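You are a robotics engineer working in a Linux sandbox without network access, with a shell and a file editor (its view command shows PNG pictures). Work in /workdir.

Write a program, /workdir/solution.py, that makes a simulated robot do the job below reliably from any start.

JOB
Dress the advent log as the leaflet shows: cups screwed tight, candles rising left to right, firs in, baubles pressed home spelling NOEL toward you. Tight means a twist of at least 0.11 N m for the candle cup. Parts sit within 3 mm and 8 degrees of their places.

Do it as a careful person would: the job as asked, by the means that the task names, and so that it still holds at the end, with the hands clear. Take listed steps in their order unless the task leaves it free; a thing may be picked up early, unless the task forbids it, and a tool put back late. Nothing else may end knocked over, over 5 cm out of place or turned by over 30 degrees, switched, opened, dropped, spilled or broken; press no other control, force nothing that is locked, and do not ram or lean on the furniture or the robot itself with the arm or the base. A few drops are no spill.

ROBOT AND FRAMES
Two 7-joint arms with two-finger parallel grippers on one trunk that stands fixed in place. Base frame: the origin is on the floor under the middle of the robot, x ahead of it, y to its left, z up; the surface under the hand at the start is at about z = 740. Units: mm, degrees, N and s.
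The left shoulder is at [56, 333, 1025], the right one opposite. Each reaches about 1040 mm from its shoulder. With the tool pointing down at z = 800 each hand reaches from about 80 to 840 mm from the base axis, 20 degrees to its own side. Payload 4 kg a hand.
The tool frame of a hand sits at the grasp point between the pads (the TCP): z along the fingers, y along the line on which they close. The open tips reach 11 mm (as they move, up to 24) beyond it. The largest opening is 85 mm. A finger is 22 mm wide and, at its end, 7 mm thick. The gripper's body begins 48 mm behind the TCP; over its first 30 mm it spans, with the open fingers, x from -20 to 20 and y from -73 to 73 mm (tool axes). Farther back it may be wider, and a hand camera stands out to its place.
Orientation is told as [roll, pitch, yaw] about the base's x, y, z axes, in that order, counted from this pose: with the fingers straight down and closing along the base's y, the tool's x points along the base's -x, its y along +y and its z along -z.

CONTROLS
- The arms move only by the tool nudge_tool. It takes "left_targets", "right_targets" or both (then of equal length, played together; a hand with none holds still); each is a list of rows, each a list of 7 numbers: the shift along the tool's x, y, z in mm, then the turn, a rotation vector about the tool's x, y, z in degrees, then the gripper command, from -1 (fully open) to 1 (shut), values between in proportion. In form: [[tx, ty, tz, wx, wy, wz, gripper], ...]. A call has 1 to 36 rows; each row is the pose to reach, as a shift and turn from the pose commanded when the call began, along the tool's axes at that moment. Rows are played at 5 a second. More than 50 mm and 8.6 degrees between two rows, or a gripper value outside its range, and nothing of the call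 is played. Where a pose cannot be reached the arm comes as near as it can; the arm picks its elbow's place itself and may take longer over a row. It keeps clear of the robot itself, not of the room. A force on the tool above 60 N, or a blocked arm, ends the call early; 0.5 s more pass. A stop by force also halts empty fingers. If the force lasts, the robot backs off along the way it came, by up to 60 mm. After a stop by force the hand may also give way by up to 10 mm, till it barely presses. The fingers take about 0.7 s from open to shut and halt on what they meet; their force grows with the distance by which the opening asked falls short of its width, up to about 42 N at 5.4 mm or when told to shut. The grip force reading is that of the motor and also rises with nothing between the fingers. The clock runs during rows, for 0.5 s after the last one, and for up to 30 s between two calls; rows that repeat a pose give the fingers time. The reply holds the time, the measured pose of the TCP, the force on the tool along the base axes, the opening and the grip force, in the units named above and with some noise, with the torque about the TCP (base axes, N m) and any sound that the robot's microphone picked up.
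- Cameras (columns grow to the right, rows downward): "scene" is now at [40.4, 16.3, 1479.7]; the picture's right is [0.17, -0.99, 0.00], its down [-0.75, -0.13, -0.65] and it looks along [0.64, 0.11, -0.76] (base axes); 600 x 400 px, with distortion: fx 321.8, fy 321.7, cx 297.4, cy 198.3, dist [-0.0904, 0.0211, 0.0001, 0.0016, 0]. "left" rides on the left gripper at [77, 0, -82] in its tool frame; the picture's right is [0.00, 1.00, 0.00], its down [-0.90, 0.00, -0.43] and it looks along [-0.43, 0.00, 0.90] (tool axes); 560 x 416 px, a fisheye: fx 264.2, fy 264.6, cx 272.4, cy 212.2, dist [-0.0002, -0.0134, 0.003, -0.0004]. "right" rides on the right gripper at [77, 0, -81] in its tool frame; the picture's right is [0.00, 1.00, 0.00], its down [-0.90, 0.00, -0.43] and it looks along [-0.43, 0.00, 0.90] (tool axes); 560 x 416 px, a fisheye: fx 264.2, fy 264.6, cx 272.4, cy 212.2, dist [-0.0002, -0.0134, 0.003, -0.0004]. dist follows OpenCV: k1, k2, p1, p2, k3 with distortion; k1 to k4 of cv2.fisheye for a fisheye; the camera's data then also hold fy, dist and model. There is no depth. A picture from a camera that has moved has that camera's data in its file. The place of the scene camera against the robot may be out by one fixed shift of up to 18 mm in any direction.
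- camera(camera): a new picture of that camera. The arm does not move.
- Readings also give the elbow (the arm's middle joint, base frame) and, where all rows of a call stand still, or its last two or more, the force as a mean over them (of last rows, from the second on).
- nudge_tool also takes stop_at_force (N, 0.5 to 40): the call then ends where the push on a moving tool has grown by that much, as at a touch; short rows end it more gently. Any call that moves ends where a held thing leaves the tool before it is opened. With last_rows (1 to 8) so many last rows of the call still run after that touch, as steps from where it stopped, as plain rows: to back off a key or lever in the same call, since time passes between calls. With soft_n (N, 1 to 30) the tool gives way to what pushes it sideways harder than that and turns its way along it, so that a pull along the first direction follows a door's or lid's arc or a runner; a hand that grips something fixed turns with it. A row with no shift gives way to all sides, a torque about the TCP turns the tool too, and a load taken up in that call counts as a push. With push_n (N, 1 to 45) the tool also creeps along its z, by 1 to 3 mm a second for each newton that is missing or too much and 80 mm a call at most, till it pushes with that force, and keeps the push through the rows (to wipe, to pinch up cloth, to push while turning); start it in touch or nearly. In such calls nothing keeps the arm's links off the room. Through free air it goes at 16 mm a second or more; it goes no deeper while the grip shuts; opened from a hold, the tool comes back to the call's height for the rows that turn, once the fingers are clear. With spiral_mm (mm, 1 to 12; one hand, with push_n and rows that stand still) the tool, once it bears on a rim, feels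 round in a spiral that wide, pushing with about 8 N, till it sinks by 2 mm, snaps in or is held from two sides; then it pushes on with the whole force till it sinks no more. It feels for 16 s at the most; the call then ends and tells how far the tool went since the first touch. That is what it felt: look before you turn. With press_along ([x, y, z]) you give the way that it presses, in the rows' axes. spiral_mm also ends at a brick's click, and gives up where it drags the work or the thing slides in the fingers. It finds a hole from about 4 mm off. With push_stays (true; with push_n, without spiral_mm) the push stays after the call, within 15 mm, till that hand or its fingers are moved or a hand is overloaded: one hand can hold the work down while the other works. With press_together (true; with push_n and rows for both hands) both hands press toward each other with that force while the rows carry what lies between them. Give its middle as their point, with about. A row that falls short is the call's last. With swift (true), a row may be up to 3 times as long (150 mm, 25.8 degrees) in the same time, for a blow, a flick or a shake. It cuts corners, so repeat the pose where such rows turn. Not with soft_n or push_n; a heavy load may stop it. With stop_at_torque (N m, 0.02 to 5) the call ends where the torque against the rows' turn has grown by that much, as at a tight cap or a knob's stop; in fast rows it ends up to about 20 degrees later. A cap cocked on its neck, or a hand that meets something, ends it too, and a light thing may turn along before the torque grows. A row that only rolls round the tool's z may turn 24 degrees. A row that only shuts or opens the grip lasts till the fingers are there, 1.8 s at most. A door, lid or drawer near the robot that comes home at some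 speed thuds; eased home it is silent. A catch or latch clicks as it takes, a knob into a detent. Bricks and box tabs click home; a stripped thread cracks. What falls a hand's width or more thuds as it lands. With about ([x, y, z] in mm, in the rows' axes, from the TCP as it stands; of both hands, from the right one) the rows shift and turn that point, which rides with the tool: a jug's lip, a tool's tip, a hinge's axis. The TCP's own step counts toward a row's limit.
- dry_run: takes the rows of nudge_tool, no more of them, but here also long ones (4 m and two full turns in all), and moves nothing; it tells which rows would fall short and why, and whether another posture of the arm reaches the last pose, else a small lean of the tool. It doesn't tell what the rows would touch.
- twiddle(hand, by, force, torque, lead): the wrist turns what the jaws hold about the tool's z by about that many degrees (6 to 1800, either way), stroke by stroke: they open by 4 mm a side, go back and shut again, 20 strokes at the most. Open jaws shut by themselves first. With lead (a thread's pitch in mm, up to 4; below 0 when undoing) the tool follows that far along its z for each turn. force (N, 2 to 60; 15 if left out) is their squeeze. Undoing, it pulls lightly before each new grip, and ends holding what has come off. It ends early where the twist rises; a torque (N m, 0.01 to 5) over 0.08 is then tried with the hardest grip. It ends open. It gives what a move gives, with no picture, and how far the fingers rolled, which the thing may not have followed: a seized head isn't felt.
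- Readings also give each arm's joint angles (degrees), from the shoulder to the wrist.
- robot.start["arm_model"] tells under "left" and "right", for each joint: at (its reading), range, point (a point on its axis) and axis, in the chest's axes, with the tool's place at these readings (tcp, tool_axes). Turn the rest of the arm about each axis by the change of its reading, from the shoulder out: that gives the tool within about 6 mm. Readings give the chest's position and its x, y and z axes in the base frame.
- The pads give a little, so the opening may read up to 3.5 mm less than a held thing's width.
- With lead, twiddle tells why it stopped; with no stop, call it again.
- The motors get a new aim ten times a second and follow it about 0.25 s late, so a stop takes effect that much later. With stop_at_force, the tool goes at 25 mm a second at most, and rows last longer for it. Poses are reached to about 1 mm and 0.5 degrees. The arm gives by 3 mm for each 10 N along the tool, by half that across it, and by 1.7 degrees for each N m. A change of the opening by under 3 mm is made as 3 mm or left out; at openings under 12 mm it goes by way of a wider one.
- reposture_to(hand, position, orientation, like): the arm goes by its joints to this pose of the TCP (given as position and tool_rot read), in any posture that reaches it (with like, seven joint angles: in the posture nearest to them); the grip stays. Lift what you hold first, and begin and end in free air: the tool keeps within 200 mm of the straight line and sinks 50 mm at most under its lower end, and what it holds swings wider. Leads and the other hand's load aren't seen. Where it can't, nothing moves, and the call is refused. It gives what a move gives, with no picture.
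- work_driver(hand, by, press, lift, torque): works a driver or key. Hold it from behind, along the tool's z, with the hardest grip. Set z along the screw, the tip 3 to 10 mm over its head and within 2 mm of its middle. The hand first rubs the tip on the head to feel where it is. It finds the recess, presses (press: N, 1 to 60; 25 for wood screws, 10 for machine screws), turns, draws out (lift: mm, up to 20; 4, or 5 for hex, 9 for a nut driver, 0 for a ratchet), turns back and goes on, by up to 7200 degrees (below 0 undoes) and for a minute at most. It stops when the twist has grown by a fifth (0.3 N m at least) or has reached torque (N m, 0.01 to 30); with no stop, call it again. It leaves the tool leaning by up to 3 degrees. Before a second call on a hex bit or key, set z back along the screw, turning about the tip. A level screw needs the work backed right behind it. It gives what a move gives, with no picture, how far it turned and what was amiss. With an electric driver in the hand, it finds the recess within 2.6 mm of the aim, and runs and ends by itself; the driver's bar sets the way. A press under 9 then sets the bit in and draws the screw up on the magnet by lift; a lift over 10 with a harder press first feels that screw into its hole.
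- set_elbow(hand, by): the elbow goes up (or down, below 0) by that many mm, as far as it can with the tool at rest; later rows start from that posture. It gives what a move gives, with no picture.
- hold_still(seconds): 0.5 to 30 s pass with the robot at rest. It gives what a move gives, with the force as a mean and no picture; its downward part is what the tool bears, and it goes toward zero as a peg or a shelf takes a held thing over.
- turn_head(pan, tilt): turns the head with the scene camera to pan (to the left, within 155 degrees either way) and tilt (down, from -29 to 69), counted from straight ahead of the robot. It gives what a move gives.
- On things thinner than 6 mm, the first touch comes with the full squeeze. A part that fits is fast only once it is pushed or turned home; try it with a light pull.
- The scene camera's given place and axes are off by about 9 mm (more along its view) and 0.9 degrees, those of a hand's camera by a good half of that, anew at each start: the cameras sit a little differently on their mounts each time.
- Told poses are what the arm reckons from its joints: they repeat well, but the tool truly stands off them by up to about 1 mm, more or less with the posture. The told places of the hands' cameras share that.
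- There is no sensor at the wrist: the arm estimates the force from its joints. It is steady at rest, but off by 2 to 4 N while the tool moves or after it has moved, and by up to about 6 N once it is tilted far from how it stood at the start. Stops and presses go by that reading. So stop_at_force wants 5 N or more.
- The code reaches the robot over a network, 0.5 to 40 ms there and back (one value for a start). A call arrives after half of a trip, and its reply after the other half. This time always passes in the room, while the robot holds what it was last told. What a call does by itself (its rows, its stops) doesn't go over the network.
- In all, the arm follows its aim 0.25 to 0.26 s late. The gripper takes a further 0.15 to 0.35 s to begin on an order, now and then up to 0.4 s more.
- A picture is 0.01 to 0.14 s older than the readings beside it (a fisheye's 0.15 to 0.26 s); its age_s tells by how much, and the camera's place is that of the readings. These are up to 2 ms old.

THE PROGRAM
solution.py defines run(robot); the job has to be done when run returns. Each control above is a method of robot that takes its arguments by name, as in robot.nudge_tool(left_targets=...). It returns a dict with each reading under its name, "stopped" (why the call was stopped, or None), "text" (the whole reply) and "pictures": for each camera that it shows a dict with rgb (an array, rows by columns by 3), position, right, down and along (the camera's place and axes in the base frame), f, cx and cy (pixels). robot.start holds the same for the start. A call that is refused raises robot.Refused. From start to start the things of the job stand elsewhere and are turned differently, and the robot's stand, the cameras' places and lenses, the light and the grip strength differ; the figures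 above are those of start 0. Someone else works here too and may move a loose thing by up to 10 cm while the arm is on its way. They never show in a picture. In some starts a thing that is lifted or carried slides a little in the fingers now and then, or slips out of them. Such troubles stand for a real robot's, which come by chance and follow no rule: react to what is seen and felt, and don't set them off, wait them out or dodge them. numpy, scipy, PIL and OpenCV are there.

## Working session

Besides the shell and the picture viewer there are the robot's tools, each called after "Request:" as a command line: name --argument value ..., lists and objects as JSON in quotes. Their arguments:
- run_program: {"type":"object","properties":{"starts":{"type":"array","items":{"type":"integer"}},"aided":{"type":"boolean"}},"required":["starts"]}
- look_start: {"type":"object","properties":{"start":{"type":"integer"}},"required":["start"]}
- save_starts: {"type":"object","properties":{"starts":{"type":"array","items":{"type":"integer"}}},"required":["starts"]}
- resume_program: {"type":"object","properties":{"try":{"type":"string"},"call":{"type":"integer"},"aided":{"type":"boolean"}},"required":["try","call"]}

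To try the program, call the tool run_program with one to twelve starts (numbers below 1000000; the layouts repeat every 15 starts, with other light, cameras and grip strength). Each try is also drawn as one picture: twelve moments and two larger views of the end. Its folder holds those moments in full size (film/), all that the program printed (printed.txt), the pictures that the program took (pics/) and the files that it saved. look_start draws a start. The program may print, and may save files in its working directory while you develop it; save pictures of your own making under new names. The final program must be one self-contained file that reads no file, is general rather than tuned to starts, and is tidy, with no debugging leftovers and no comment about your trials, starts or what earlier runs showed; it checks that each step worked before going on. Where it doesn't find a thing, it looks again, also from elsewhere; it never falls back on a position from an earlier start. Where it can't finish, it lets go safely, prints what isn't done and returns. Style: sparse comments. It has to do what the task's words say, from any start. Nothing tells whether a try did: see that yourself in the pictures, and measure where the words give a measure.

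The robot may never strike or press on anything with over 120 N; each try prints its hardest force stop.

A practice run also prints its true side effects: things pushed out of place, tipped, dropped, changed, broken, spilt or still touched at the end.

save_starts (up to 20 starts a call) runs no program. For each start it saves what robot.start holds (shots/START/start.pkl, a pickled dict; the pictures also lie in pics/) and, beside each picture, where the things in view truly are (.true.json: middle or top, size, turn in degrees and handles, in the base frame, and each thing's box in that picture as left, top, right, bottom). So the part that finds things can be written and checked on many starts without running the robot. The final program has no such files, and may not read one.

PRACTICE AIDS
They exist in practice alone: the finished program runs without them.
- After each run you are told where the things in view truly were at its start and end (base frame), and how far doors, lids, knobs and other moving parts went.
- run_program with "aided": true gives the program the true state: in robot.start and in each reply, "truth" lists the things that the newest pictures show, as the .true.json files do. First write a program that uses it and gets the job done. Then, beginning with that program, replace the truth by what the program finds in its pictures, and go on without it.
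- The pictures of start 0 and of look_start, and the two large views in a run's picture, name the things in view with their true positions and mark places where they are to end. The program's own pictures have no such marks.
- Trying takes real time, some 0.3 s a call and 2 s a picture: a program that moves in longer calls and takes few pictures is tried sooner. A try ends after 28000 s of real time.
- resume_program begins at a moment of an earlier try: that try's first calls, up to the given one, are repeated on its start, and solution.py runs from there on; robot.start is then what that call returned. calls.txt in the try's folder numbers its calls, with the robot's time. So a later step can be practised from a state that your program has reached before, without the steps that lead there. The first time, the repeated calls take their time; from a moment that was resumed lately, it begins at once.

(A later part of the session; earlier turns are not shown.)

```bash
cd /workdir/dev && cat p7_hand.py p5_things.py
```

```text
# ---------------------------------------------------------------- hands

CAMERA = vec(77, 0, -82)


def gripper(gap):
    """Points on the outside of the fingers, the gripper's body and the camera, in the tool's frame."""
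    tip, half = tip_reach(gap), gap / 2
    points = [(x, side * (half + y), tip - up)
              for up, thick in ((0, 7), (9, 8.5), (18, 10), (28, 12), (37, 14), (44, 23), (51, 32))
              for side in (-1, 1) for x in (-11, 0, 11) for y in (0, thick / 2, thick)]
    wide = 63 + gap / 8.5
    points += [(x, y, z) for z, deep in ((-48, 20), (-78, 30)) for x in (-deep, 0, deep)
               for y in np.linspace(-wide, wide, 13)]
    points += list(itertools.product((40, 55, 77, 100), (-24, -8, 8, 24), (-105, -85, -64)))
    ring = heading(np.arange(0.0, 360.0, 20.0))
    return np.vstack([points, ring * 45 - 90 * UP, ring * 62 - 165 * UP])


class Hand(Arm):
    def __init__(self, link, name, table):
        super().__init__(link, name)
        self.table, self.mount, self.sightings = table, np.zeros(6), []
        self.held, self.hold, self.width = None, None, 0.0

    def look(self):
        return View(self.link.call('camera', camera=self.name)['pictures'][self.name], self.mount)

    def points(self, p, R, gap):
        local = gripper(gap)
        if self.held:
            here, facing = self.pose()
            local = np.vstack([local, (self.carried().body() - here) @ facing])
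        return p + local @ R.T

    def headroom(self, p, R, gap, heights):
        points = p + gripper(gap) @ R.T
        return (points[:, 2] - heights[cell_of(points)]).min()

    def go(self, p, R, rest=2):
        """Travels to a pose, high enough to clear all that is near the way."""
        a = self.aim[0]
        way = np.linspace(a, p, 12)[:, None, None, :2]
        near = norm(GRID - way).min(0) < 140
        top = self.table.heights()[near].max(initial=TABLE) if self.table.everything() else TABLE + 115
        hang = -min(self.points(np.zeros(3), facing, self.opening)[:, 2].min() for facing in (self.aim[1], R))
        self.travel(p, R, top + hang + 22, rest)

    def park(self):
        self.opening = MAX_GAP
        p, R = vec(370, self.side * 380, 1090), tool(-self.side * 22, 27)
        if self.off(p, R) > 8 or self.gap < 80:
            self.go(p, R)
            self.untwist()

    def leaned(self, p, R, pivot, most):
        """The pose, tipped about a point toward the shoulder as far as it takes to reach it; None if that's too far."""
        axis = unit(np.cross(UP, self.shoulder - pivot))
        for angle in np.arange(0, most + 0.1, min(4.0, max(most / 3, 1))):
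            tip = turn(axis * angle)
            q, S = pivot + tip @ (p - pivot), tip @ R
            if self.reaches(q, S) and self.reaches(q + 30 * UP, S):
                return q, S
        return None

    def within_arm(self, poses, give=0.0):
        """Those of the poses that the arm reaches, followed by those that it reaches if they are tipped a little."""
        straight = [self.leaned(p, R, p, 0) for p, R in poses]
        tipped = [self.leaned(p, R, p + 9 * R[:, 2], give) for (p, R), found in zip(poses, straight) if not found]
        return [pose for pose in straight + tipped if pose]

    def gaze(self, target, yaw, lean, distance):
        """The pose from which the camera has a point in the middle of its picture, as far as the arm allows."""
        R = tool(yaw, lean)
        return self.leaned(target - R @ (vec(-0.38, 0, 0.925) * distance + CAMERA), R, target, 36)

    def peer(self, target, yaw, lean, distance):
        """Takes a picture of a point, as nearly from the asked side as the arm and the room allow."""
        heights = ndimage.maximum_filter(self.table.heights(), 7)
        self.opening = MAX_GAP
        for farther, aside in itertools.product((0, 35, 70, 120), (0, -15, 15, -35, 35)):
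            pose = self.gaze(target, yaw + aside, lean, distance + farther)
            if pose and self.headroom(*pose, MAX_GAP, heights) > 15:
                self.go(*pose)
                return self.look()
        raise Trouble(f'the {self.name} hand cannot look at {np.round(target)}')

    def calibrate(self, angles):
        log = self.table.log
        middle = log.place((0, 0))
        ahead = azimuth(middle - self.shoulder)
        views = [self.peer(middle, ahead + self.side * aside, lean, distance) for aside, lean, distance in angles]
        sightings = self.sightings + [(Log.find(views, near=log.pose) or Log(*log.pose), views)]
        self.mount, self.sightings = calibrate(sightings), sightings
        self.table.move_board(log, sightings[-1][0].pose)

    def lower(self, p, R=None, force=9.0):
        """Comes down to a pose, and stops at a touch on the way."""
        if not self.move(p, R, step=5.0, stop_at_force=force):
            raise Trouble(f'the {self.name} hand met something on its way down')

    def holds(self):
        return max(self.width - 4, 1.5) < self.gap < self.width + 2.5

    def squeeze(self, width):
        self.opening, self.width = 0.0, width
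        self.play([self.aim], rest=0)
        self.play([self.aim], rest=1)
        if not self.holds():
            raise Trouble(f'the {self.name} fingers closed to {self.gap:.0f} mm instead of {width:.0f} mm')

    def close_on(self, p, R, width):
        self.lower(p, R)
        self.settle(p, R, 0.8)
        if self.off(p, R) > 3:
            raise Trouble(f'the {self.name} hand fell short of {np.round(p)}')
        self.squeeze(width)

    def grasp(self, thing, p, R):
        """Grips a part at a pose just ahead of the hand; the pads draw it to their middle and square it."""
        self.close_on(p, R, thing.span(p, R))
        p, R = self.pose()
        pads = R[:, 1]
        if self.width == Fir.width:
            thing.rotate(turn_onto(thing.front * np.sign(thing.front @ pads), pads), p)
        elif not isinstance(thing, Bauble):
            thing.rotate(turn_onto(thing.axis, thing.axis - (thing.axis @ pads) * pads), p)
        grasped = thing.middle if isinstance(thing, Bauble) else thing.point((p - thing.foot) @ thing.axis)
        thing.foot = thing.foot - ((grasped - p) @ pads) * pads
        self.table.forget(thing)
        thing.holder = self.name
        self.attach(thing.sink(0))

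    def check_grip(self):
        if not self.holds():
            raise Trouble(f'the {self.held.name} has left the fingers')

    def attach(self, thing):
        p, R = self.pose()
        self.held, self.hold = thing, ((thing.foot - p) @ R, R.T @ thing.R)

    def carried(self):
        p, R = self.pose()
        self.held.foot, self.held.R = p + R @ self.hold[0], R @ self.hold[1]
        return self.held

    def placing(self, foot, R):
        """The tool's pose that brings the held part to a foot and an orientation."""
        facing = R @ self.hold[1].T
        return foot - facing @ self.hold[0], facing

    def upright(self, yaw):
        """The held part's orientation when it stands upright with the tool at that yaw."""
        facing = turn_onto(tool(0) @ self.hold[1][:, 2], UP) @ tool(0)
        return turn([0, 0, yaw - yaw_of(facing)]) @ facing @ self.hold[1]

    def resting(self):
        """The held part's orientation when it rests on the table, the tool at yaw 0 and as steep as may be."""
        R = tool(0) @ self.hold[1]
        tilt = angle_between(R[:, 2], UP)
        hinge = unit(np.cross(UP, R[:, 2])) if tilt > 0.01 else vec(0, 1, 0)
        return turn(hinge * (min(self.held.RESTS, key=lambda rest: abs(rest - tilt)) - tilt)) @ R

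    def let_go(self, play=9.0, rise=50.0):
        self.open_to(min(self.gap + play, MAX_GAP))
        self.held = None
        p, R = self.aim
        self.move(self.within_reach(p + rise * unit(UP - R[:, 2]), R), step=14.0, rest=2)

    def press(self, force):
        self.play([self.aim], rest=5, push_n=force, press_along=(-UP @ self.aim[1]).tolist())

    def twiddle(self, by, torque):
        """Turns what is between the fingers on a thread; returns how far, and whether the torque was reached."""
        reply = self.link.call('twiddle', hand=self.name, by=by, force=20, torque=torque, lead=float(np.sign(by)))
        self.aim, self.opening = self.pose(), self.gap
        return abs(float(reply['fingers rolled'])), 'torque asked' in reply['text']


# ---------------------------------------------------------------- parts

def turned(*profile):
    """Convex pieces of a solid of revolution, from its (height, radius) pairs."""
    ring = heading(np.arange(0.0, 360.0, 15.0))
    return [np.vstack([ring * r + UP * z for z, r in pair]) for pair in zip(profile, profile[1:])]


def slab(bottom, low_width, top, top_width):
    return np.array([(x, side * width / 2, z) for x in (-2, 2) for side in (-1, 1)
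                     for z, width in ((bottom, low_width), (top, top_width))], float)


def stance(axis, front):
    front = unit(front - (front @ axis) * axis)
    return np.column_stack([front, np.cross(axis, front), axis])


# Strokes of the letters and numerals, as (mm to the right, mm up from their middle).
GLYPHS = {
    'N': [[(-6.4, -9.5), (-6.4, 9.7)], [(-9, 9.7), (-4.9, 9.7), (6.2, -9), (6.5, 9.7)], [(4, 9.7), (9, 9.7)]],
    'O': [[(7.8 * np.cos(a), 9.7 * np.sin(a)) for a in np.linspace(0, 2 * np.pi, 17)]],
    'E': [[(6.3, 4), (6.3, 7.2), (-8, 7.2)], [(-4.1, 7.2), (-4.1, -13.5), (7, -13.5), (8, -7)],
          [(-4.1, -2.5), (3.7, -2.5)], [(3.7, 1), (3.7, -6)]],
    'L': [[(-8, 9.7), (-0.5, 9.7)], [(-4.2, 9.7), (-4.2, -10), (6.5, -10), (8, -4)]],
    '1': [[(-4.5, 6), (0.5, 8.5), (0.5, -9)], [(-4, -9), (4.5, -9)]],
    '2': [[(-5, 5), (-2.5, 8.5), (2, 8.5), (3.7, 4.5), (2, 0), (-5, -8), (5, -8)]],
    '3': [[(-4.1, 6.5), (-0.6, 8.8), (3.1, 6.5), (2.4, 2.5), (-0.6, 1), (3.7, -1.5), (4.2, -5.5), (0.4, -9),
           (-4.6, -7.5)]],
    '4': [[(2.4, -9.5), (2.4, 8.5), (-5.6, -4), (6.4, -4)]],
}


class Thing:
    """A part. Its own origin is at its foot, its z runs up along it and its x out of its front."""
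    name, tint, pieces, length, width = '', '', (), 0.0, 0.0
    SPARE = 17.0  # how much wider than the part the fingers open
    GIVE = 6.0  # how far a grip may be tipped to bring it within reach
    RESTS = (0, 90)  # the tilts at which it rests on the table
    BALANCE = 0.47
    LEGIBLE = 0.45

    def __init__(self, foot, R=None):
        self.foot, self.R = np.array(foot, float), turn([0, 0, 180]) if R is None else R
        self.match = self.cover = self.roundness = 0.0
        self.holder = None

    @property
    def axis(self):
        return self.R[:, 2]

    @property
    def front(self):
        return self.R[:, 0]

    @property
    def tilt(self):
        return angle_between(self.axis, UP)

    @property
    def standing(self):
        return self.tilt < 20

    @property
    def middle(self):
        return self.point(self.length / 2)

    def point(self, height):
        return self.foot + height * self.axis

    def solids(self):
        return [self.foot + piece @ self.R.T for piece in self.pieces]

    def bulk(self):
        return self.solids()

    def body(self):
        return np.vstack(self.bulk())

    def sink(self, depth):
        """Leaves so much of the foot out of the outline as is hidden in a hole."""
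        return self

    def copy(self):
        return copy.copy(self)

    def rotate(self, rotation, pivot):
        self.foot, self.R = pivot + rotation @ (self.foot - pivot), rotation @ self.R

    def flip(self):
        self.rotate(turn(180 * self.R[:, 1]), self.point(self.BALANCE * self.length))
        return self

    def resembles(self, other):
        return other.name == self.name and other.length == self.length

    def span(self, p, R):
        """The part's width between the pads of a tool."""
        return self.width

    def aslant(self, height, back):
        """A grip of a tilted part from beyond its top, after which the hand can set it upright."""
        R = tool(azimuth(self.axis), 35 - self.tilt)
        return [(self.point(height) - back * R[:, 2], R)] if self.tilt < 100 else []

    def pinch(self, height, R, reach, least):
        """A grip of the axis at a height, with fingers that reach so far kept off the ground."""
        point, steep = self.point(height), -R[2, 2]
        lowest = self.body()[:, 2].min() + reach * steep + 11 * abs(R[2, 0])
        return point - max((lowest - point[2]) / steep, least) * R[:, 2], R

    def loose_grips(self):
        """Grips that do for laying the part elsewhere."""
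        if self.standing:
            return [(self.point(max(self.length - 15, 27.5)), tool(yaw)) for yaw in by_nearness(-30)]
        if self.tilt > 160:
            return [(self.middle - 17 * R[:, 2], R) for R in (tool(yaw, 35) for yaw in by_nearness(0))]
        return [self.pinch(share * self.length, tool(azimuth(self.axis) + flip, lean), 25.5, 12)
                for lean in (0, 20, -20) for share in (0.47, 0.3, 0.65) for flip in (0, 180)]

    def evidence(self, view):
        """Pixels that speak for the part, and those that speak against it."""
        own = view.tint(self.tint)
        return own, (1 - own) * np.maximum(view.tint('table'), view.tint('wood') * (view.light > -0.33))

    def fit(self, views, shifts=(20, 20, 0), turns=(0, 0, 0), axes=np.eye(3), pivot=None, hidden=(), blurs=(3, 1.2)):
        """Moves the part till its outline lies on the pictures; shifts and turns tell how far it may be off."""
        foot, R = self.foot, self.R
        pivot = foot if pivot is None else pivot
        spread = vec(*shifts, *turns)
        free = np.flatnonzero(spread)
        windows = [w for w in (Window(view, self, hidden) for view in views) if w.shape]
        state = np.zeros(6)

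        def misses(values, blur):
            self.foot, self.R = foot, R
            self.rotate(turn(axes @ values[3:]), pivot)
            self.foot = self.foot + axes @ values[:3]
            return np.concatenate([w.misses(self, blur) for w in windows] + [values[free] / spread[free]])

        for blur in blurs if len(free) else ():
            now = misses(state, blur)
            for _ in range(6):
                probes = np.diag([0.6] * 3 + [1.5] * 3)[free]
                slope = np.array([misses(state + d, blur) - misses(state - d, blur) for d in probes])
                step = np.linalg.lstsq(slope.T / 2, -now, rcond=None)[0] @ probes
                tries = [(misses(state + share * step, blur), share) for share in (0.5, 1, 2)]
                then, share = min(tries, key=lambda t: t[0] @ t[0])
                if then @ then > 0.997 * (now @ now):
                    break
                now, state = then, state + share * step
        misses(state, 1)
        right, wrong, area = np.sum([w.tally(self) for w in windows] + [np.zeros(3)], 0)
        self.match, self.cover = right / (right + wrong + 1e-6), right / (area + 1e-6)
        return self

    def find_again(self, views, hidden):
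        """Measures the part where it rests; False if it is not there."""
< truncated lines 340-361 >
...dden):
        """Finds how the part lies around a point; False if it is not there."""
        def refined(guess):
            return guess.fit(views, (10, 10, 10), (15, 15, 15), pivot=guess.middle, hidden=hidden, blurs=(5, 2.5, 1.2))

        def merit(guess):
            return guess.match + 0.3 * guess.cover

        guesses = []
        for tilt, yaw in itertools.product((0, 35, 65, 90, 115), range(0, 360, 20)):
            guess = self.copy()
            guess.R = turn([0, 0, yaw]) @ turn([0, tilt, 0])
            guess.foot = centre - self.BALANCE * self.length * guess.axis
            guesses.append(guess.fit(views, (0, 0, 0), hidden=hidden))
        best = max(map(refined, sorted(guesses, key=merit)[-3:]), key=merit)
        best = max(best, refined(best.copy().flip()), key=merit)
        self.foot, self.R, self.match, self.cover = best.foot, best.R, best.match, best.cover
        return self.match > 0.8 and self.cover > 0.5

    def rest_on(self, floor):
        """Squares the part to a level on which it nearly stands or lies."""
        if abs(self.body()[:, 2].min() - floor) < 4:
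            for direction in (self.axis, self.front):
                if abs(direction[2]) > 0.988:
                    self.rotate(turn_onto(direction, UP * direction[2]), self.middle)
            if abs(self.axis[2]) < 0.1:
                self.rotate(turn_onto(self.axis, at_height(self.axis, 0)), self.middle)
            self.foot = self.foot + (floor - self.body()[:, 2].min()) * UP

    def read_front(self, views):
        """Turns the part's front to where its letter or numeral is seen; returns how well that matched."""
        height, glyph = self.label()
        spins, rises = np.meshgrid(np.arange(-180.0, 180.0), np.arange(-13.0, 13.1, 0.5))
        radius = self.girth(height + rises)
        points = self.foot + (heading(spins) * radius[..., None] + (height + rises)[..., None] * UP) @ self.R.T
        normals = unit(points - self.hub(height + rises))
        near = slice(180 - 42, 180 + 43)
        flat = np.dstack([radius * np.sin(np.radians(spins)), rises])[:, near]
        line = np.vstack([np.linspace(a, b, 25) for stroke in GLYPHS[glyph] for a, b in zip(stroke, stroke[1:])])
        wanted = np.array([np.exp(-(norm(flat[:, :, None] - line - (0, rise)).min(-1) / 1.3) ** 2).ravel()
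                           for rise in np.arange(-3, 3.1, 0.75)])
        scores = np.zeros(360)
        for view in views:
            ink = view.at(self.ink(view), points)
            weight = np.clip(3 * np.sum(normals * unit(view.origin - points), -1) - 0.9, 0, 1)
            for i in range(360):
                w, seen = (np.roll(image, 180 - i, 1)[:, near].ravel() for image in (weight, ink))
                if w.mean() > 0.45:
                    a, b = wanted - (wanted @ w)[:, None] / w.sum(), seen - seen @ w / w.sum()
                    scores[i] = max(scores[i], *(a @ (w * b) / np.sqrt(a ** 2 @ w * ((b * b + 0.003) @ w))))
        if scores.max() > self.LEGIBLE:
            self.R = self.R @ turn([0, 0, scores.argmax() - 180])
        return scores.max()


class Window:
    """The piece of a picture around a part."""

    def __init__(self, view, thing, hidden):
        pixels = view.project(thing.body())
        self.view = view
        self.low = np.clip(pixels.min(0) - 18, 0, view.size).astype(int)
        high = np.clip(pixels.max(0) + 18, 0, view.size).astype(int)
        self.shape = tuple(high - self.low)[::-1] if (high - self.low).min() > 20 else None
        if self.shape:
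            shown = 1 - cv2.dilate(self.draw(hidden), np.ones((3, 3)))
            self.own, self.bare = (e[self.low[1]:high[1], self.low[0]:high[0]] * shown for e in thing.evidence(view))

    def draw(self, solids):
        return self.view.draw(solids, self.low, self.shape, 4)

    def misses(self, thing, blur):
        mask = self.draw(thing.solids())
        return 2 * cv2.GaussianBlur(mask * self.bare - (1 - mask) * self.own, (0, 0), blur).ravel()

    def tally(self, thing):
        mask = self.draw(thing.solids())
        ring = cv2.dilate(mask, np.ones((13, 13))) - mask
        return (mask * self.own).sum(), (mask * self.bare + ring * self.own).sum(), mask.sum()


class Group(Thing):
    """Several parts of one colour that stand fixed to each other."""

    def __init__(self, origin, members):
        super().__init__(origin, np.eye(3))
        self.tint = members[0].tint
        self.pieces = [solid - origin for member in members for solid in member.solids()]


class Cup(Thing):
    name, tint, length, width = 'cup', 'brass', 28.0, 30.0
    BALANCE = 0.5
    pieces = turned((0, 15), (28, 15))

    def grips(self):
        return self.loose_grips() if self.standing else self.aslant(14, 17)

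    def hollow(self, view):
        """Whether a picture shows the inner rim of the mouth at the cup's top."""
        rings = self.point(self.length) + (heading(np.arange(0.0, 360.0, 10.0)) @ self.R.T)[:, None] * vec(9.6, 13)[:, None]
        inside, rim = view.at(view.light, rings).T
        return np.median(abs(rim - inside)) > 0.12

    def evidence(self, view):
        own, bare = super().evidence(view)
        if self.holder is None:
            own = np.maximum(own, view.tint('wood') * (view.light < -0.36))
        return own, (1 - own) * bare


class Candle(Thing):
    name, tint, width = 'candle', 'red', 22.0
    LENGTHS = (62.0, 77.0, 92.0, 107.0)

    def __init__(self, foot, R=None, length=62.0, sunk=0.0):
        super().__init__(foot, R)
        self.length = length
        self.sink(sunk)

    def sink(self, depth):
        shaft = [(z, 11) for z in np.linspace(depth or 2, self.length - 12, 4)]
        self.pieces = turned(*([] if depth else [(0, 9.8)]), *shaft, (self.length - 6, 2))
        return self

    def grips(self):
        if not self.standing:
            return self.aslant(self.length - 36, 23.5)
        return [(self.point(self.length - 15), tool(azimuth(self.front) + 180 + aside, lean))
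                for lean in (22, 28, 15) for aside in (0, 10, -10, 20, -20)]

    def evidence(self, view):
        own, bare = super().evidence(view)
        own = np.maximum(own, np.clip((view.warm - 0.5) / 0.2, 0, 1))
        return own, (1 - own) * np.maximum(bare, view.tint('brass'))

    def refit(self, view, R, hidden):
        top = self.foot + turned((self.length - 30, 25), (self.length + 25, 25))[0] @ self.R.T
        return super().refit(view, R, [top, *hidden])

    def label(self):
        return self.length - 31.5, str(self.LENGTHS.index(self.length) + 1)

    def girth(self, heights):
        return np.full_like(heights, 11)

    def hub(self, heights):
        return self.point(heights[..., None])

    def ink(self, view):
        return np.clip(np.exp(view.logs[..., 1]), 0, 0.8)


class Fir(Thing):
    name, tint, length, width = 'fir', 'green', 92.0, 4.0
    BALANCE = 0.37
    EDGES = {-1.0: 30.0, 20.0: 48.0, 43.0: 34.5}  # height of a finger on the edge: the width there
    crown = [slab(11.5, 48, 34, 23), slab(34, 34.5, 57.5, 16.5), slab(57.5, 21.5, 91, 0.5)]
    pieces = crown + [slab(0, 30, 12, 30)]

    def sink(self, depth):
        self.pieces = self.crown if depth else Fir.pieces
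        return self

    def span(self, p, R):
        if abs(self.front @ R[:, 1]) > 0.7:
            return self.width
        height = (p + 22 * R[:, 2] - self.foot) @ self.axis
        return self.EDGES[min(self.EDGES, key=lambda edge: abs(edge - height))]

    def by_edges(self, heights, leans):
        down = -self.front * np.sign(self.front[2])
        poses = [stance(down, side * self.axis) @ turn([0, lean, 0]) for lean in leans for side in (-1, 1)]
        return [self.pinch(height, R, tip_reach(self.EDGES[height]) + 0.2, 17)
                for R in poses if R[2, 2] < -0.5 for height in heights]

    def grips(self):
        if not self.standing:
            return self.by_edges([-1.0], [0])
        return [(self.point(72), tool(azimuth(self.front) + side)) for side in (90, -90)]

    def loose_grips(self):
        return self.grips() if self.standing else self.by_edges(self.EDGES, (0, 20, -20, 40, -40))

    def refit(self, view, R, hidden):
        return self


class Bauble(Thing):
    name, tint, length, width = 'bauble', 'brass', 67.0, 45.0
    RADIUS, STEM, LYING = 22.5, 44.5, 62.0
    SPARE, GIVE, RESTS = 13.0, 16.0, (LYING,)
    COLOURS = {'N': 'red', 'O': 'champagne', 'E': 'blue', 'L': 'copper'}
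    pieces = turned((0, 2.0), (14, 2.5)) + turned((14, 7.3), (23, 7.3))
    ball = np.vstack(turned(*[(44.5 - 22.5 * np.cos(a), 22.5 * np.sin(a)) for a in np.linspace(0, np.pi, 11)]))

    def __init__(self, centre, letter, R=None):
        super().__init__(centre, R)
        self.letter, self.foot = letter, self.foot - self.STEM * self.axis

    @property
    def middle(self):
        return self.point(self.STEM)

    def bulk(self):
        return self.solids() + [self.sphere()]

    def sink(self, depth):
        self.pieces = Bauble.pieces[1:] if depth else Bauble.pieces
        return self

    def resembles(self, other):
        return other.name == self.name and other.letter == self.letter

    def grips(self):
        if self.standing:
            poses = [tool(azimuth(self.front) + 180 + aside, lean) for lean in (22, 16) for aside in (0, 8, -8, 16, -16)]
        elif abs(self.tilt - self.LYING) < 10:
            poses = [tool(azimuth(self.axis) + aside, lean) for lean in (-30, -36) for aside in (0, 12, -12)]
        else:
            poses = []
        return [(self.middle - 7 * R[:, 2], R) for R in poses]

    def loose_grips(self):
        along = azimuth(self.axis)
        yaws = sorted(by_nearness(0), key=lambda y: abs(wrap(2 * y)) + abs(wrap(y + along + 60)) / 6)
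        return [(self.middle + 7 * UP, tool(along + y)) for y in yaws if abs(wrap(2 * y)) <= 100]

    def sphere(self):
        return self.foot + self.ball @ self.R.T

    def label(self):
        return self.STEM + 4.5, self.letter

    def girth(self, heights):
        return np.sqrt(self.RADIUS ** 2 - (heights - self.STEM) ** 2)

    def hub(self, heights):
        return self.middle

    def ink(self, view):
        return view.tint('red') if self.letter == 'O' else np.clip(np.exp(view.logs.min(-1)), 0, 0.9)

    def circle(self, view, search=7.0):
        """The ball's middle by its outline in one picture, and the share of the outline that shows."""
        centre = self.middle
        a, b = across(unit(centre - view.origin))
        distance = norm(centre - view.origin)
        radius = (self.RADIUS - 0.5) * distance / np.sqrt(distance ** 2 - self.RADIUS ** 2)
        around = heading(np.arange(0.0, 360.0, 5.0))[:, :2]
        steps = np.arange(-2 * search - 3, 2 * search + 3, 0.25)
        points = centre + (radius + steps)[:, None, None] * (around @ np.array([a, b]))
        colours = np.dstack([view.at(image, points) for image in (view.light, 2.5 * view.warm, 2.5 * view.yellow)])
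        edge = np.tanh(norm(ndimage.gaussian_filter1d(colours, 1.5 * distance / 150, 0, order=1)) * distance / 6)
        shifts = np.arange(-search, search + 0.1, 0.5)
        tries = np.array(list(itertools.product(shifts, shifts, np.arange(-1.5, 1.6, 0.5))))
        basis = np.column_stack([around, np.ones(len(around))])
        rim, columns = tries @ basis.T, np.arange(len(around))
        rows = np.round((rim - steps[0]) / 0.25).astype(int)
        outside = edge[np.minimum(rows + 10, len(steps) - 1), columns]
        best = (edge[rows, columns] - 0.4 * outside).mean(1).argmax()
        near = np.clip(rows[best] + np.arange(-5, 6)[:, None], 0, len(steps) - 1)
        weight = edge[near, columns] ** 3 + 1e-6
        found, strength = np.average(steps[near], 0, weight), edge[near, columns].max(0)
        fit = least_squares(lambda x: (basis @ x - found) * strength, tries[best], loss='soft_l1', f_scale=0.25).x
        seen = centre + fit[0] * a + fit[1] * b
        share = np.mean((abs(basis @ fit - found) < 0.6) & (strength > 0.35))
        return view.origin + (seen - view.origin) * radius / (radius + fit[2]), share

    def fit_ball(self, views, spread=(20, 20, 0.3), axes=np.eye(3)):
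        rows, shares = [axes.T / vec(*spread)[:, None]], []
        targets = [rows[0] @ self.middle]
        for view in views:
            centre, share = self.circle(view)
            shares.append(share)
            if share > 0.35:
                along, scale = unit(centre - view.origin), norm(centre - view.origin) / 150
                rows.append(np.array([*across(along), along / 6 / scale]) * share / (0.5 * scale))
                targets.append(rows[-1] @ centre)
        self.foot = np.linalg.lstsq(np.vstack(rows), np.concatenate(targets), rcond=None)[0] - self.STEM * self.axis
        self.roundness = max(shares)
        return self

    def likeness(self, view):
        """How well a picture shows a mirror ball of this letter's colour here, from 0 to 1."""
        centre, share = self.circle(view)
        a, b = across(unit(centre - view.origin))
        disc = np.array([centre + u * a + v * b for u in range(-18, 19, 3) for v in range(-18, 19, 3)
                         if np.hypot(u, v) < 19])
        colour = view.at(view.tint(self.COLOURS[self.letter]), disc).mean()
        glitter = view.at(view.light, disc).std()
        return share * min(colour / 0.5, 1) * min(glitter / 0.12, 1)

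    def fit_pin(self, views, hidden=()):
        return self.fit(views, (0, 0, 0), (15, 15, 0), self.R, self.middle, [self.sphere(), *hidden], (2, 1))

    def find_again(self, views, hidden):
        if self.fit_ball(views).roundness < 0.6 or self.likeness(views[0]) < 0.5:
            return False
        if self.holder:
            self.read_front(views[:1])
        else:
            self.fit_pin(views, hidden)
            if abs(self.tilt - self.LYING) < 7:
                self.rotate(turn(unit(np.cross(UP, self.axis)) * (self.LYING - self.tilt)), self.middle)
        return True

    def refit(self, view, R, hidden):
        return self.fit_ball([view], (0.01, 1, 8), R)

    def find_pin(self, views):
        """Tries the ways in which a bauble can lie, and keeps the one that the pictures bear out."""
        centre, best = self.middle, (-np.inf, None)
        for tilt, yaw in itertools.product((self.LYING, 82, 102), range(0, 360, 6)):
            R = turn([0, 0, yaw]) @ turn([0, -tilt, 0]) @ turn([0, 0, -90])
            points = centre - np.linspace(25, 43, 7)[:, None] * R[:, 2]
            score = 0.0
            for view in views:
                clear = norm(np.cross(unit(points - view.origin), centre - view.origin)) > self.RADIUS + 1
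                own, bare = (view.at(e, points) for e in self.evidence(view))
                score += (clear * (own - 0.7 * bare)).sum() / norm(centre - view.origin)
            best = max(best, (score, R), key=lambda b: b[0])
        self.rotate(best[1] @ self.R.T, centre)
        return self.fit_pin(views)
```

```bash
cd /workdir/dev && cat p6_table.py dbg.py; cat n.sh; ls /workdir /workdir/tries 2>/dev/null
```

```text
# ---------------------------------------------------------------- the table

def cell_of(points):
    cells = np.round((np.asarray(points)[..., :2] - GRID[0, 0]) / CELL).astype(int)
    cells = np.clip(cells, 0, np.array(GRID.shape[:2]) - 1)
    return cells[..., 0], cells[..., 1]


def footprint(solid):
    mask = np.zeros(GRID.shape[:2], np.uint8)
    corners = np.round((solid[:, 1::-1] - GRID[0, 0, ::-1]) / CELL * 16).astype(np.int32)
    return cv2.fillConvexPoly(mask, cv2.convexHull(corners), 1, cv2.LINE_8, 4) > 0


def room_around(blocked):
    return ndimage.distance_transform_edt(~blocked) * CELL


def facing(board):
    return turn([0, 0, board.yaw - 90])


class Table:
    """What stands where, as last seen."""
    FAR_EDGE = 800.0

    def __init__(self):
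        self.log = self.pick_rack = self.candle_rack = None
        self.things, self.fitted = [], {}
        self.clutter = np.zeros(GRID.shape[:2], bool)

    @property
    def boards(self):
        return [board for board in (self.log, self.pick_rack, self.candle_rack) if board]

    def floor(self):
        heights = np.full(GRID.shape[:2], TABLE)
        for board in self.boards:
            heights[board.clearance(GRID) < 0] = board.top
        return heights

    def heights(self, skip=()):
        heights = np.maximum(self.floor(), TABLE + 18 * self.clutter)
        for thing in self.everything(skip):
            for solid in thing.bulk():
                heights = np.maximum(heights, footprint(solid) * solid[:, 2].max())
        return heights

    def everything(self, skip=()):
        return [thing for thing in self.things + list(self.fitted.values()) if thing not in skip]

    def solids(self, skip=()):
        return [solid for thing in self.everything(skip) for solid in thing.bulk()]

    def like(self, model):
        return [thing for thing in self.things if model.resembles(thing)]

    def forget(self, thing):
        self.things = [other for other in self.things if other is not thing]
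        self.fitted = {place: other for place, other in self.fitted.items() if other is not thing}

    def move_board(self, board, pose):
        """Takes a new pose for a board and for what it holds."""
        spin, old = turn([0, 0, pose[2] - board.yaw]), at_height(board.pose, 0)
        for thing in self.everything():
            if thing.holder == board.name:
                thing.rotate(spin, old)
                thing.foot = thing.foot + at_height(pose, 0) - old
        board.pose = vec(*pose)

    def track(self, board, view, spot=None):
        """Follows a board into a close picture; returns how far it had moved, or None if it does not show."""
        seen = type(board)(*board.pose)
        if not seen.snap([view], 8.0, spot):
            return None
        moved = norm(seen.place(board.marks) - board.place(board.marks)).min()
        self.move_board(board, seen.pose)
        return moved

    def find_boards(self, views):
        found = []
        for kind, old in zip((Log, PickRack, CandleRack), (self.log, self.pick_rack, self.candle_rack)):
            board = kind.find(views, [b for b in found if b])
            if board and old:
                if kind is Log:
                    board.pose[2] += 180 * round((old.yaw - board.yaw) / 180)
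                    board.snap(views)
                if kind is not Log or norm((board.pose - old.pose) * (1, 1, 2)) > 6:
                    self.move_board(old, board.pose)
            found.append(old or board)
        self.log, self.pick_rack, self.candle_rack = found

    def read(self, views):
        """Takes stock of all that the pictures show."""
        self.find_boards(views)
        self.things = []
        if self.candle_rack:
            self.things += self.racked_candles(views)
        if self.pick_rack:
            self.things += self.racked_firs(views)
        for letter in 'NOEL':
            if ('bauble', 'NOEL'.index(letter)) not in self.fitted:
                self.things += self.find_bauble(views, letter)
        self.things += self.find_cups(views)
        self.find_clutter(views)

    def peaks(self, view, image, lift, radius, least):
        """Places on the table and the boards where a colour fills a disc, the best first."""
        points = level(0)
        points[..., 2] = self.floor() + lift
        seen = view.at(image * view.unobstructed() * view.without(self.solids(), 3), points)
        seen = cv2.GaussianBlur(seen, (0, 0), radius / CELL / 1.5) * (GRID[..., 0] < self.FAR_EDGE + 40)
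        tops = (seen >= ndimage.maximum_filter(seen, 9)) & (seen > least)
        return points[tops][np.argsort(-seen[tops])][:12]

    def find_cups(self, views):
        cups = []
        for view in views:
            for point in self.peaks(view, view.tint('brass'), 17, 12, 0.4):
                cup = Cup(point - 17 * UP).fit([view], hidden=self.solids())
                if cup.match > 0.72 and cup.cover > 0.65:
                    cups.append((norm(cup.foot - view.origin) / cup.match, cup))
        kept = []
        for _, cup in sorted(cups, key=lambda pair: pair[0]):
            if all(norm(cup.middle - other.middle) > 27 for other in kept):
                kept.append(cup)
        return kept

    def find_bauble(self, views, letter):
        seats = [Seat(board, hole, 0, 14) for board in (self.pick_rack, self.log) if board for hole in board.holes]
        seats = [seat for seat in seats if all(norm(seat.foot - t.foot) > 10 for t in self.fitted.values())]
        found = []
        for view in views:
            spots = self.peaks(view, view.tint(Bauble.COLOURS[letter]), Bauble.RADIUS, 15, 0.3)
            guesses = [Bauble(spot, letter) for spot in spots]
            for seat in seats:
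                guesses.append(Bauble(seat.foot + Bauble.STEM * UP, letter, facing(seat.board)))
                guesses[-1].holder = seat.board.name
            for ball in guesses:
                ball.fit_ball([view])
                in_place = not ball.holder or min(norm(seat.foot - ball.foot) for seat in seats) < 7
                score = ball.likeness(view) * in_place
                if score > 0.55:
                    found.append((score + 0.1 * bool(ball.holder) - norm(ball.middle - view.origin) / 2000, ball))
        if not found:
            return []
        ball = max(found, key=lambda pair: pair[0])[1]
        return [ball if ball.holder else ball.find_pin(views)]

    def strays(self, views, model):
        """Guesses at a part like the model: where its colour shows and no known thing stands."""
        if isinstance(model, Bauble):
            return self.find_bauble(views, model.letter)
        guesses = []
        for view in views:
            for spot in self.peaks(view, view.tint(model.tint), 10, 9, 0.45):
                if abs(spot[1]) < 520:
                    guesses.append(model.copy())
                    guesses[-1].foot = spot - 10 * UP
        return guesses

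    def racked_firs(self, views):
        rack, firs = self.pick_rack, []
        for slot in rack.slots:
            fir = Fir(rack.place(slot, rack.top - 12), facing(rack)).sink(12)
            fir.holder = rack.name
            if fir.fit(views, (4, 4, 0)).match > 0.6 and fir.cover > 0.3:
                firs.append(fir)
        return firs

    def racked_candles(self, views):
        """Finds which length of candle stands in which hole of the rack."""
        rack = self.candle_rack

        def candles(lengths):
            return [Candle(rack.place(hole, rack.top - 12), facing(rack), length, 12)
                    for hole, length in zip(rack.holes, lengths) if length]

        def misfit(lengths):
            masks = (w.draw([s for candle in candles(lengths) for s in candle.solids()]) for w in windows)
            return sum((m * (w.bare + 0.2 * (1 - w.own)) + (1 - m) * w.own).sum() for m, w in zip(masks, windows))

        lengths = [Candle.LENGTHS[-1]] * 4
        whole = Group(rack.place((0, 0)), candles(lengths))
        near = [s for thing in self.fitted.values() for s in thing.bulk()]
        windows = [w for w in (Window(view, whole, near) for view in views) if w.shape]
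        for _ in range(3):
            for i in range(4):
                lengths[i] = min((0,) + Candle.LENGTHS, key=lambda x: misfit(lengths[:i] + [x] + lengths[i + 1:]))
            if any(lengths):
                spin = 4 * (np.count_nonzero(lengths) > 1)
                group = Group(rack.place((0, 0)), candles(lengths)).fit(views, (8, 8, 0), (0, 0, spin), hidden=near)
                rack.pose = vec(*group.foot[:2], rack.yaw + azimuth(group.front))
        found = candles(lengths)
        for candle in found:
            candle.holder = rack.name
        return found

    def find_clutter(self, views):
        """Marks what is neither bare table nor a known thing, the floor beside the table included."""
        known = self.solids() + [solid for board in self.boards for solid in board.solids()]
        bare, other, seen = np.zeros((3, *GRID.shape[:2]), bool)
        for view in views:
            free = view.unobstructed()
            shown, table = view.at(free * view.without(known, 9), level(TABLE + 4)) > 0.5, view.tint('table')
            is_table = view.at(table, level(TABLE + 4)) > 0.7
            bare, other = bare | (shown & is_table), other | (shown & ~is_table)
            seen |= view.at(free, level(TABLE)) > 0.5
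        self.clutter = ndimage.binary_opening((other & ~bare) | ~seen, np.ones((2, 2)))

    def free_spot(self, near, room, avoid=False):
        space = room_around((self.heights() > TABLE) | avoid | (GRID[..., 0] > 700) | (abs(GRID[..., 1]) > 520))
        inward = np.maximum(40 * abs(np.sign(near[1])) - np.sign(near[1]) * GRID[..., 1], 0)
        cost = norm(GRID - near[:2]) + 12 * np.maximum(room - space, 0) + 2 * inward
        best = np.unravel_index(cost.argmin(), cost.shape)
        if space[best] < 0.6 * room:
            raise Trouble('there is no free place on the table')
        return at_height(GRID[best], TABLE)

    def log_route(self, goal):
        """Poses that lead the log to face the robot near the goal, and keep it off the racks and the other kit."""
        log = self.log
        fixed = self.clutter & (log.clearance(GRID) > 15)
        fixed |= GRID[..., 0] > max(self.FAR_EDGE - 20, np.vstack(log.solids())[:, 0].max() + 14)
        for board in self.boards[1:]:
            fixed |= board.clearance(GRID) < 0
        movable = np.zeros_like(fixed)
        for thing in self.things:
            movable |= footprint(thing.body()) & (not thing.holder)
        xs, ys = log.pose[0] + 12 * np.arange(-30, 8), log.pose[1] + 12 * np.arange(-18, 19)
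        yaws = np.arange(-180.0, 180.0, 7.5)
        centres = np.stack(np.meshgrid(xs, ys, indexing='ij'), -1)
        outline = [(x, y) for x in np.linspace(-180, 180, 25) for y in np.linspace(-57, 57, 5)]
        spaces = room_around(fixed), room_around(movable)
        cells = [cell_of(centres[:, :, None] + Log(0, 0, yaw).place(outline)[:, :2]) for yaw in yaws]
        hard, soft = (np.stack([space[c].min(-1) for c in cells], -1) for space in spaces)
        toll = 1 + np.maximum(28 - hard, 0) ** 2 / 20 + 1.5 * (soft < 22) + 10 * (abs(wrap(2 * yaws)) < 1)
        start = (30, 18, int(np.round((wrap(log.yaw) + 180) / 7.5)) % len(yaws))
        allowed = hard >= min(10, hard[start])
        front = int(np.flatnonzero(yaws == -90)[0])
        finish = norm((centres - goal) * (1, 0.7)) ** 2 / 60 + 8 * (soft[..., front] < 40)
        finish += np.maximum(45 - hard[..., front], 0)
        moves = [(np.array(m), norm(vec(*m) * (1, 1, 1.5))) for m in itertools.product((-1, 0, 1), repeat=3) if any(m)]
        queue, before = [(0.0, start, None)], {}
        while queue:
            cost, node, parent = heapq.heappop(queue)
            if node in before:
                continue
            before[node] = parent
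            if node == ():
                break
            if node[2] == front:
                heapq.heappush(queue, (cost + finish[node[:2]], (), node))
            for (i, j, k), length in moves:
                step = (node[0] + i, node[1] + j, (node[2] + k) % len(yaws))
                if 0 <= step[0] < len(xs) and 0 <= step[1] < len(ys) and allowed[step] and step not in before:
                    heapq.heappush(queue, (cost + 0.3 * length * toll[step], step, node))
        if () not in before:
            raise Trouble('there is no room to turn the log')
        route, node = [], before[()]
        while node is not None:
            route.insert(0, (xs[node[0]], ys[node[1]], yaws[node[2]]))
            node = before[node]
        route = np.array([log.pose] * 2 + route[1:] + route[-1:])
        route[:, 2] = np.unwrap(route[:, 2], period=360)
        return ndimage.uniform_filter1d(route, 3, 0, mode='nearest')


# ================================================================ development hooks
import functools, pickle, time, traceback, os
np.set_printoptions(precision=1, suppress=True, linewidth=200)
NAMES = {'cup': 'candle cup', 'candle': 'advent candle', 'fir': 'flat fir', 'bauble': 'letter bauble', 'log': 'birch log', 'pick rack': 'pick rack'}
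DBG = {'n': 0, 'link': None, 'job': None}
def note(*a):
    with open('notes.txt', 'a') as nf: print('[%d %.0fs]' % (DBG['n'], DBG['link'].state['time']), *a, file=nf)
def true_of(name, near):
    ts = [t for t in DBG['link'].state.get('truth') or [] if t['name'] == NAMES[name]]
    return min(ts, key=lambda t: norm(vec(*t['centre'])[:len(near)] - near)) if ts else None
def versus(th):
    c = th.point(th.length / 2); t = true_of(th.name, c)
    if not t: return ''
    return 'err %s tilt %.0f/%d yaw %.0f/%d' % (c - t['centre'], th.tilt, t['tilt'], wrap(azimuth(th.front) + 90), t['yaw'])
_call = Link.call
def call(self, control, **k):
    DBG['link'] = self
    r = _call(self, control, **k); DBG['n'] += 1
    with open('joints.txt', 'a') as jf: jf.write('%d %s %s\n' % (DBG['n'], control, ' '.join(str(vec(*r[h + k2]).round()) for h in ('left', 'right') for k2 in ('_position', '_joint angles', '_wrist_force') if h + k2 in r)))
    extra = [x.strip() for x in r['text'].split('\n') if any(w in x for w in ('heard', 'went since', 'rolled', 'strokes', 'stopped'))]
    if control in ("twiddle",) or (extra and not ('changed by as much' in r['text'] and len(extra) == 1)):
        h = k.get('hand') or ('left' if 'left_targets' in k else 'right')
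        note('   ', control, k.get('push_n', ''), vec(*r[h + '_position']), '|'.join(x[:95] for x in extra))
    return r
Link.call = call
def hook(cls, name, before=None, after=None):
    f = getattr(cls, name)
    @functools.wraps(f)
    def g(self, *a, **k):
        if before: before(self, *a, **k)
        r = f(self, *a, **k)
        if after: after(self, r, *a, **k)
        return r
    setattr(cls, name, g)
def logerr(b):
    t = true_of(b.name, b.pose[:2]); return '%s err %s' % (b.pose, vec(*(b.pose[:2] - t['centre'][:2]), wrap(b.yaw - t['yaw']))) if t else b.pose
def checkpoint(s, name, *a):
    note('==', name)
    pickle.dump({'mounts': [h.mount for h in s.hands], 'fitted': list(s.table.fitted), 'log': s.table.log and s.table.log.pose, 'n': DBG['n']}, open('ck_%s.pkl' % name.replace(' ', '_'), 'wb'))
hook(Job, 'attempt', lambda s, name, *a: DBG['link'] and checkpoint(s, name))
hook(Hand, 'calibrate', after=lambda s, r, a: note('mount', s.name, np.round(s.mount, 2).tolist(), logerr(s.table.log)))
hook(Job, 'survey', after=lambda s, r: note('survey', logerr(s.table.log), ' '.join(getattr(t, 'letter', t.name[:3]) + (str(int(t.length)) if t.name == 'candle' else '') + ('*' if t.holder else '') for t in s.table.things)))
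hook(Hand, 'grasp', lambda s, th, p, R: note('take', th.name, getattr(th, 'letter', ''), p, round(yaw_of(R)), versus(th), 'm %.2f' % th.match))
def keep(name, **k):
    pickle.dump(k, open('d_%s_%d.pkl' % (name, DBG['n']), 'wb'))
def lite(th):
    return dict(name=th.name, foot=th.foot.copy(), R=th.R.copy(), length=th.length, letter=getattr(th, 'letter', ''), holder=th.holder)
def before_refit(s, view, R, hidden):
    keep('refit', thing=lite(s), origins=[view.origin], axes=[view.axes], R=R, hidden=hidden, truth=true_of(s.name, s.point(s.length / 2)))
    DBG['was'] = s.foot.copy(); DBG['wasv'] = versus(s)
for K in (Thing, Bauble, Fir):
    hook(K, 'refit', before_refit, lambda s, r, v, R, h: note('hold1', DBG['wasv'], '-> tool', (s.foot - DBG['was']) @ R, 'm %.2f' % s.match))
proud = lambda h, seat: h.carried().foot[2] - seat.foot[2]
hook(Job, 'feel_in', lambda s, *a: DBG.update(n0=DBG['n']), lambda s, r, h, seat, *t: note('in' if r else 'NOT IN', '%.1f' % proud(h, seat), (h.carried().foot - seat.foot)[:2], 'calls', DBG['n'] - DBG['n0'], logerr(seat.board)))
hook(Job, 'leave', lambda s, h, seat: note('leave %.1f' % proud(h, seat), 'gap', h.gap))
hook(Job, 'twist', lambda s, h, th, a: note('twist', th.name, round(a)))
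hook(Job, 'push_home', lambda s, h, th: note('push home'))
hook(Job, 'hand_over', lambda s, h: note('hand over'))
hook(Job, 'put_down', lambda s, h, *a: note('put down', h.held.name), lambda s, r, h, *a: note('laid', s.table.things[-1].middle, versus(s.table.things[-1])))
hook(Job, 'inspect', after=lambda s, r, th, seat: note('inspected', th.name, versus(th), 'm %.2f' % th.match))
hook(Thing, 'search', lambda s, views, c, hidden: keep('search', thing=lite(s), origins=[v.origin for v in views], axes=[v.axes for v in views], centre=c, hidden=hidden, truth=true_of(s.name, c)), lambda s, r, *a: note('search', s.name, r, s.middle, versus(s), 'm %.2f c %.2f' % (s.match, s.cover)))
hook(Cup, 'hollow', lambda s, v: keep('hollow', thing=lite(s), origins=[v.origin], axes=[v.axes], truth=true_of(s.name, s.middle)), lambda s, r, v: note('hollow', r, versus(s)))
for K in (Thing, Bauble):
    hook(K, 'find_again', after=lambda s, r, *a: r or note('not found', s.name, s.middle, versus(s), 'm %.2f c %.2f r %.2f' % (s.match, s.cover, s.roundness)))
hook(Job, 'plan_drag', after=lambda s, r, route: note('drag', r, len(route), route[r[1] - 1]))
hook(Job, 'release_log', lambda s: note('slid', [h.read('wrist_force') for h in s.hands], [h.gap for h in s.hands]))
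hook(Thing, 'read_front', after=lambda s, r, v: note('read', s.label()[1], '%.2f' % r, versus(s).split('tilt')[-1]))
_print = print
def print(*a, **k):
    if 'file' in k: return _print(*a, **k)
    if DBG['link']: note('!!', *a)
    DBG['said'] = DBG.get('said', 0) + 1
    if DBG['said'] < 5 or str(a[0]).startswith(('Not', 'The', 'CRASH')): _print(str(a[0])[:110], *a[1:])
_run = run
def run(robot):
    try: _run(robot)
    except Exception: print('CRASH', ' | '.join(l.strip() for l in traceback.format_exc().split('\n')[-7:])[-600:])
    note('end')
#!/bin/bash
# n.sh RUN from to [grep -v pattern]
awk -v a=$2 -v b=$3 '{n=substr($1,2)+0; if(n>=a&&n<=b)print}' /workdir/runs/$1/notes.txt | grep -v "${4:-^$}" | sed -E 's/ +/ /g; s/\[ /[/g; s/ [0-9]+s\]/]/; s/; the commanded.*//' | cut -c1-150
/workdir:
__pycache__
dev
pics
runs
shots
solution.py
start0
v
```

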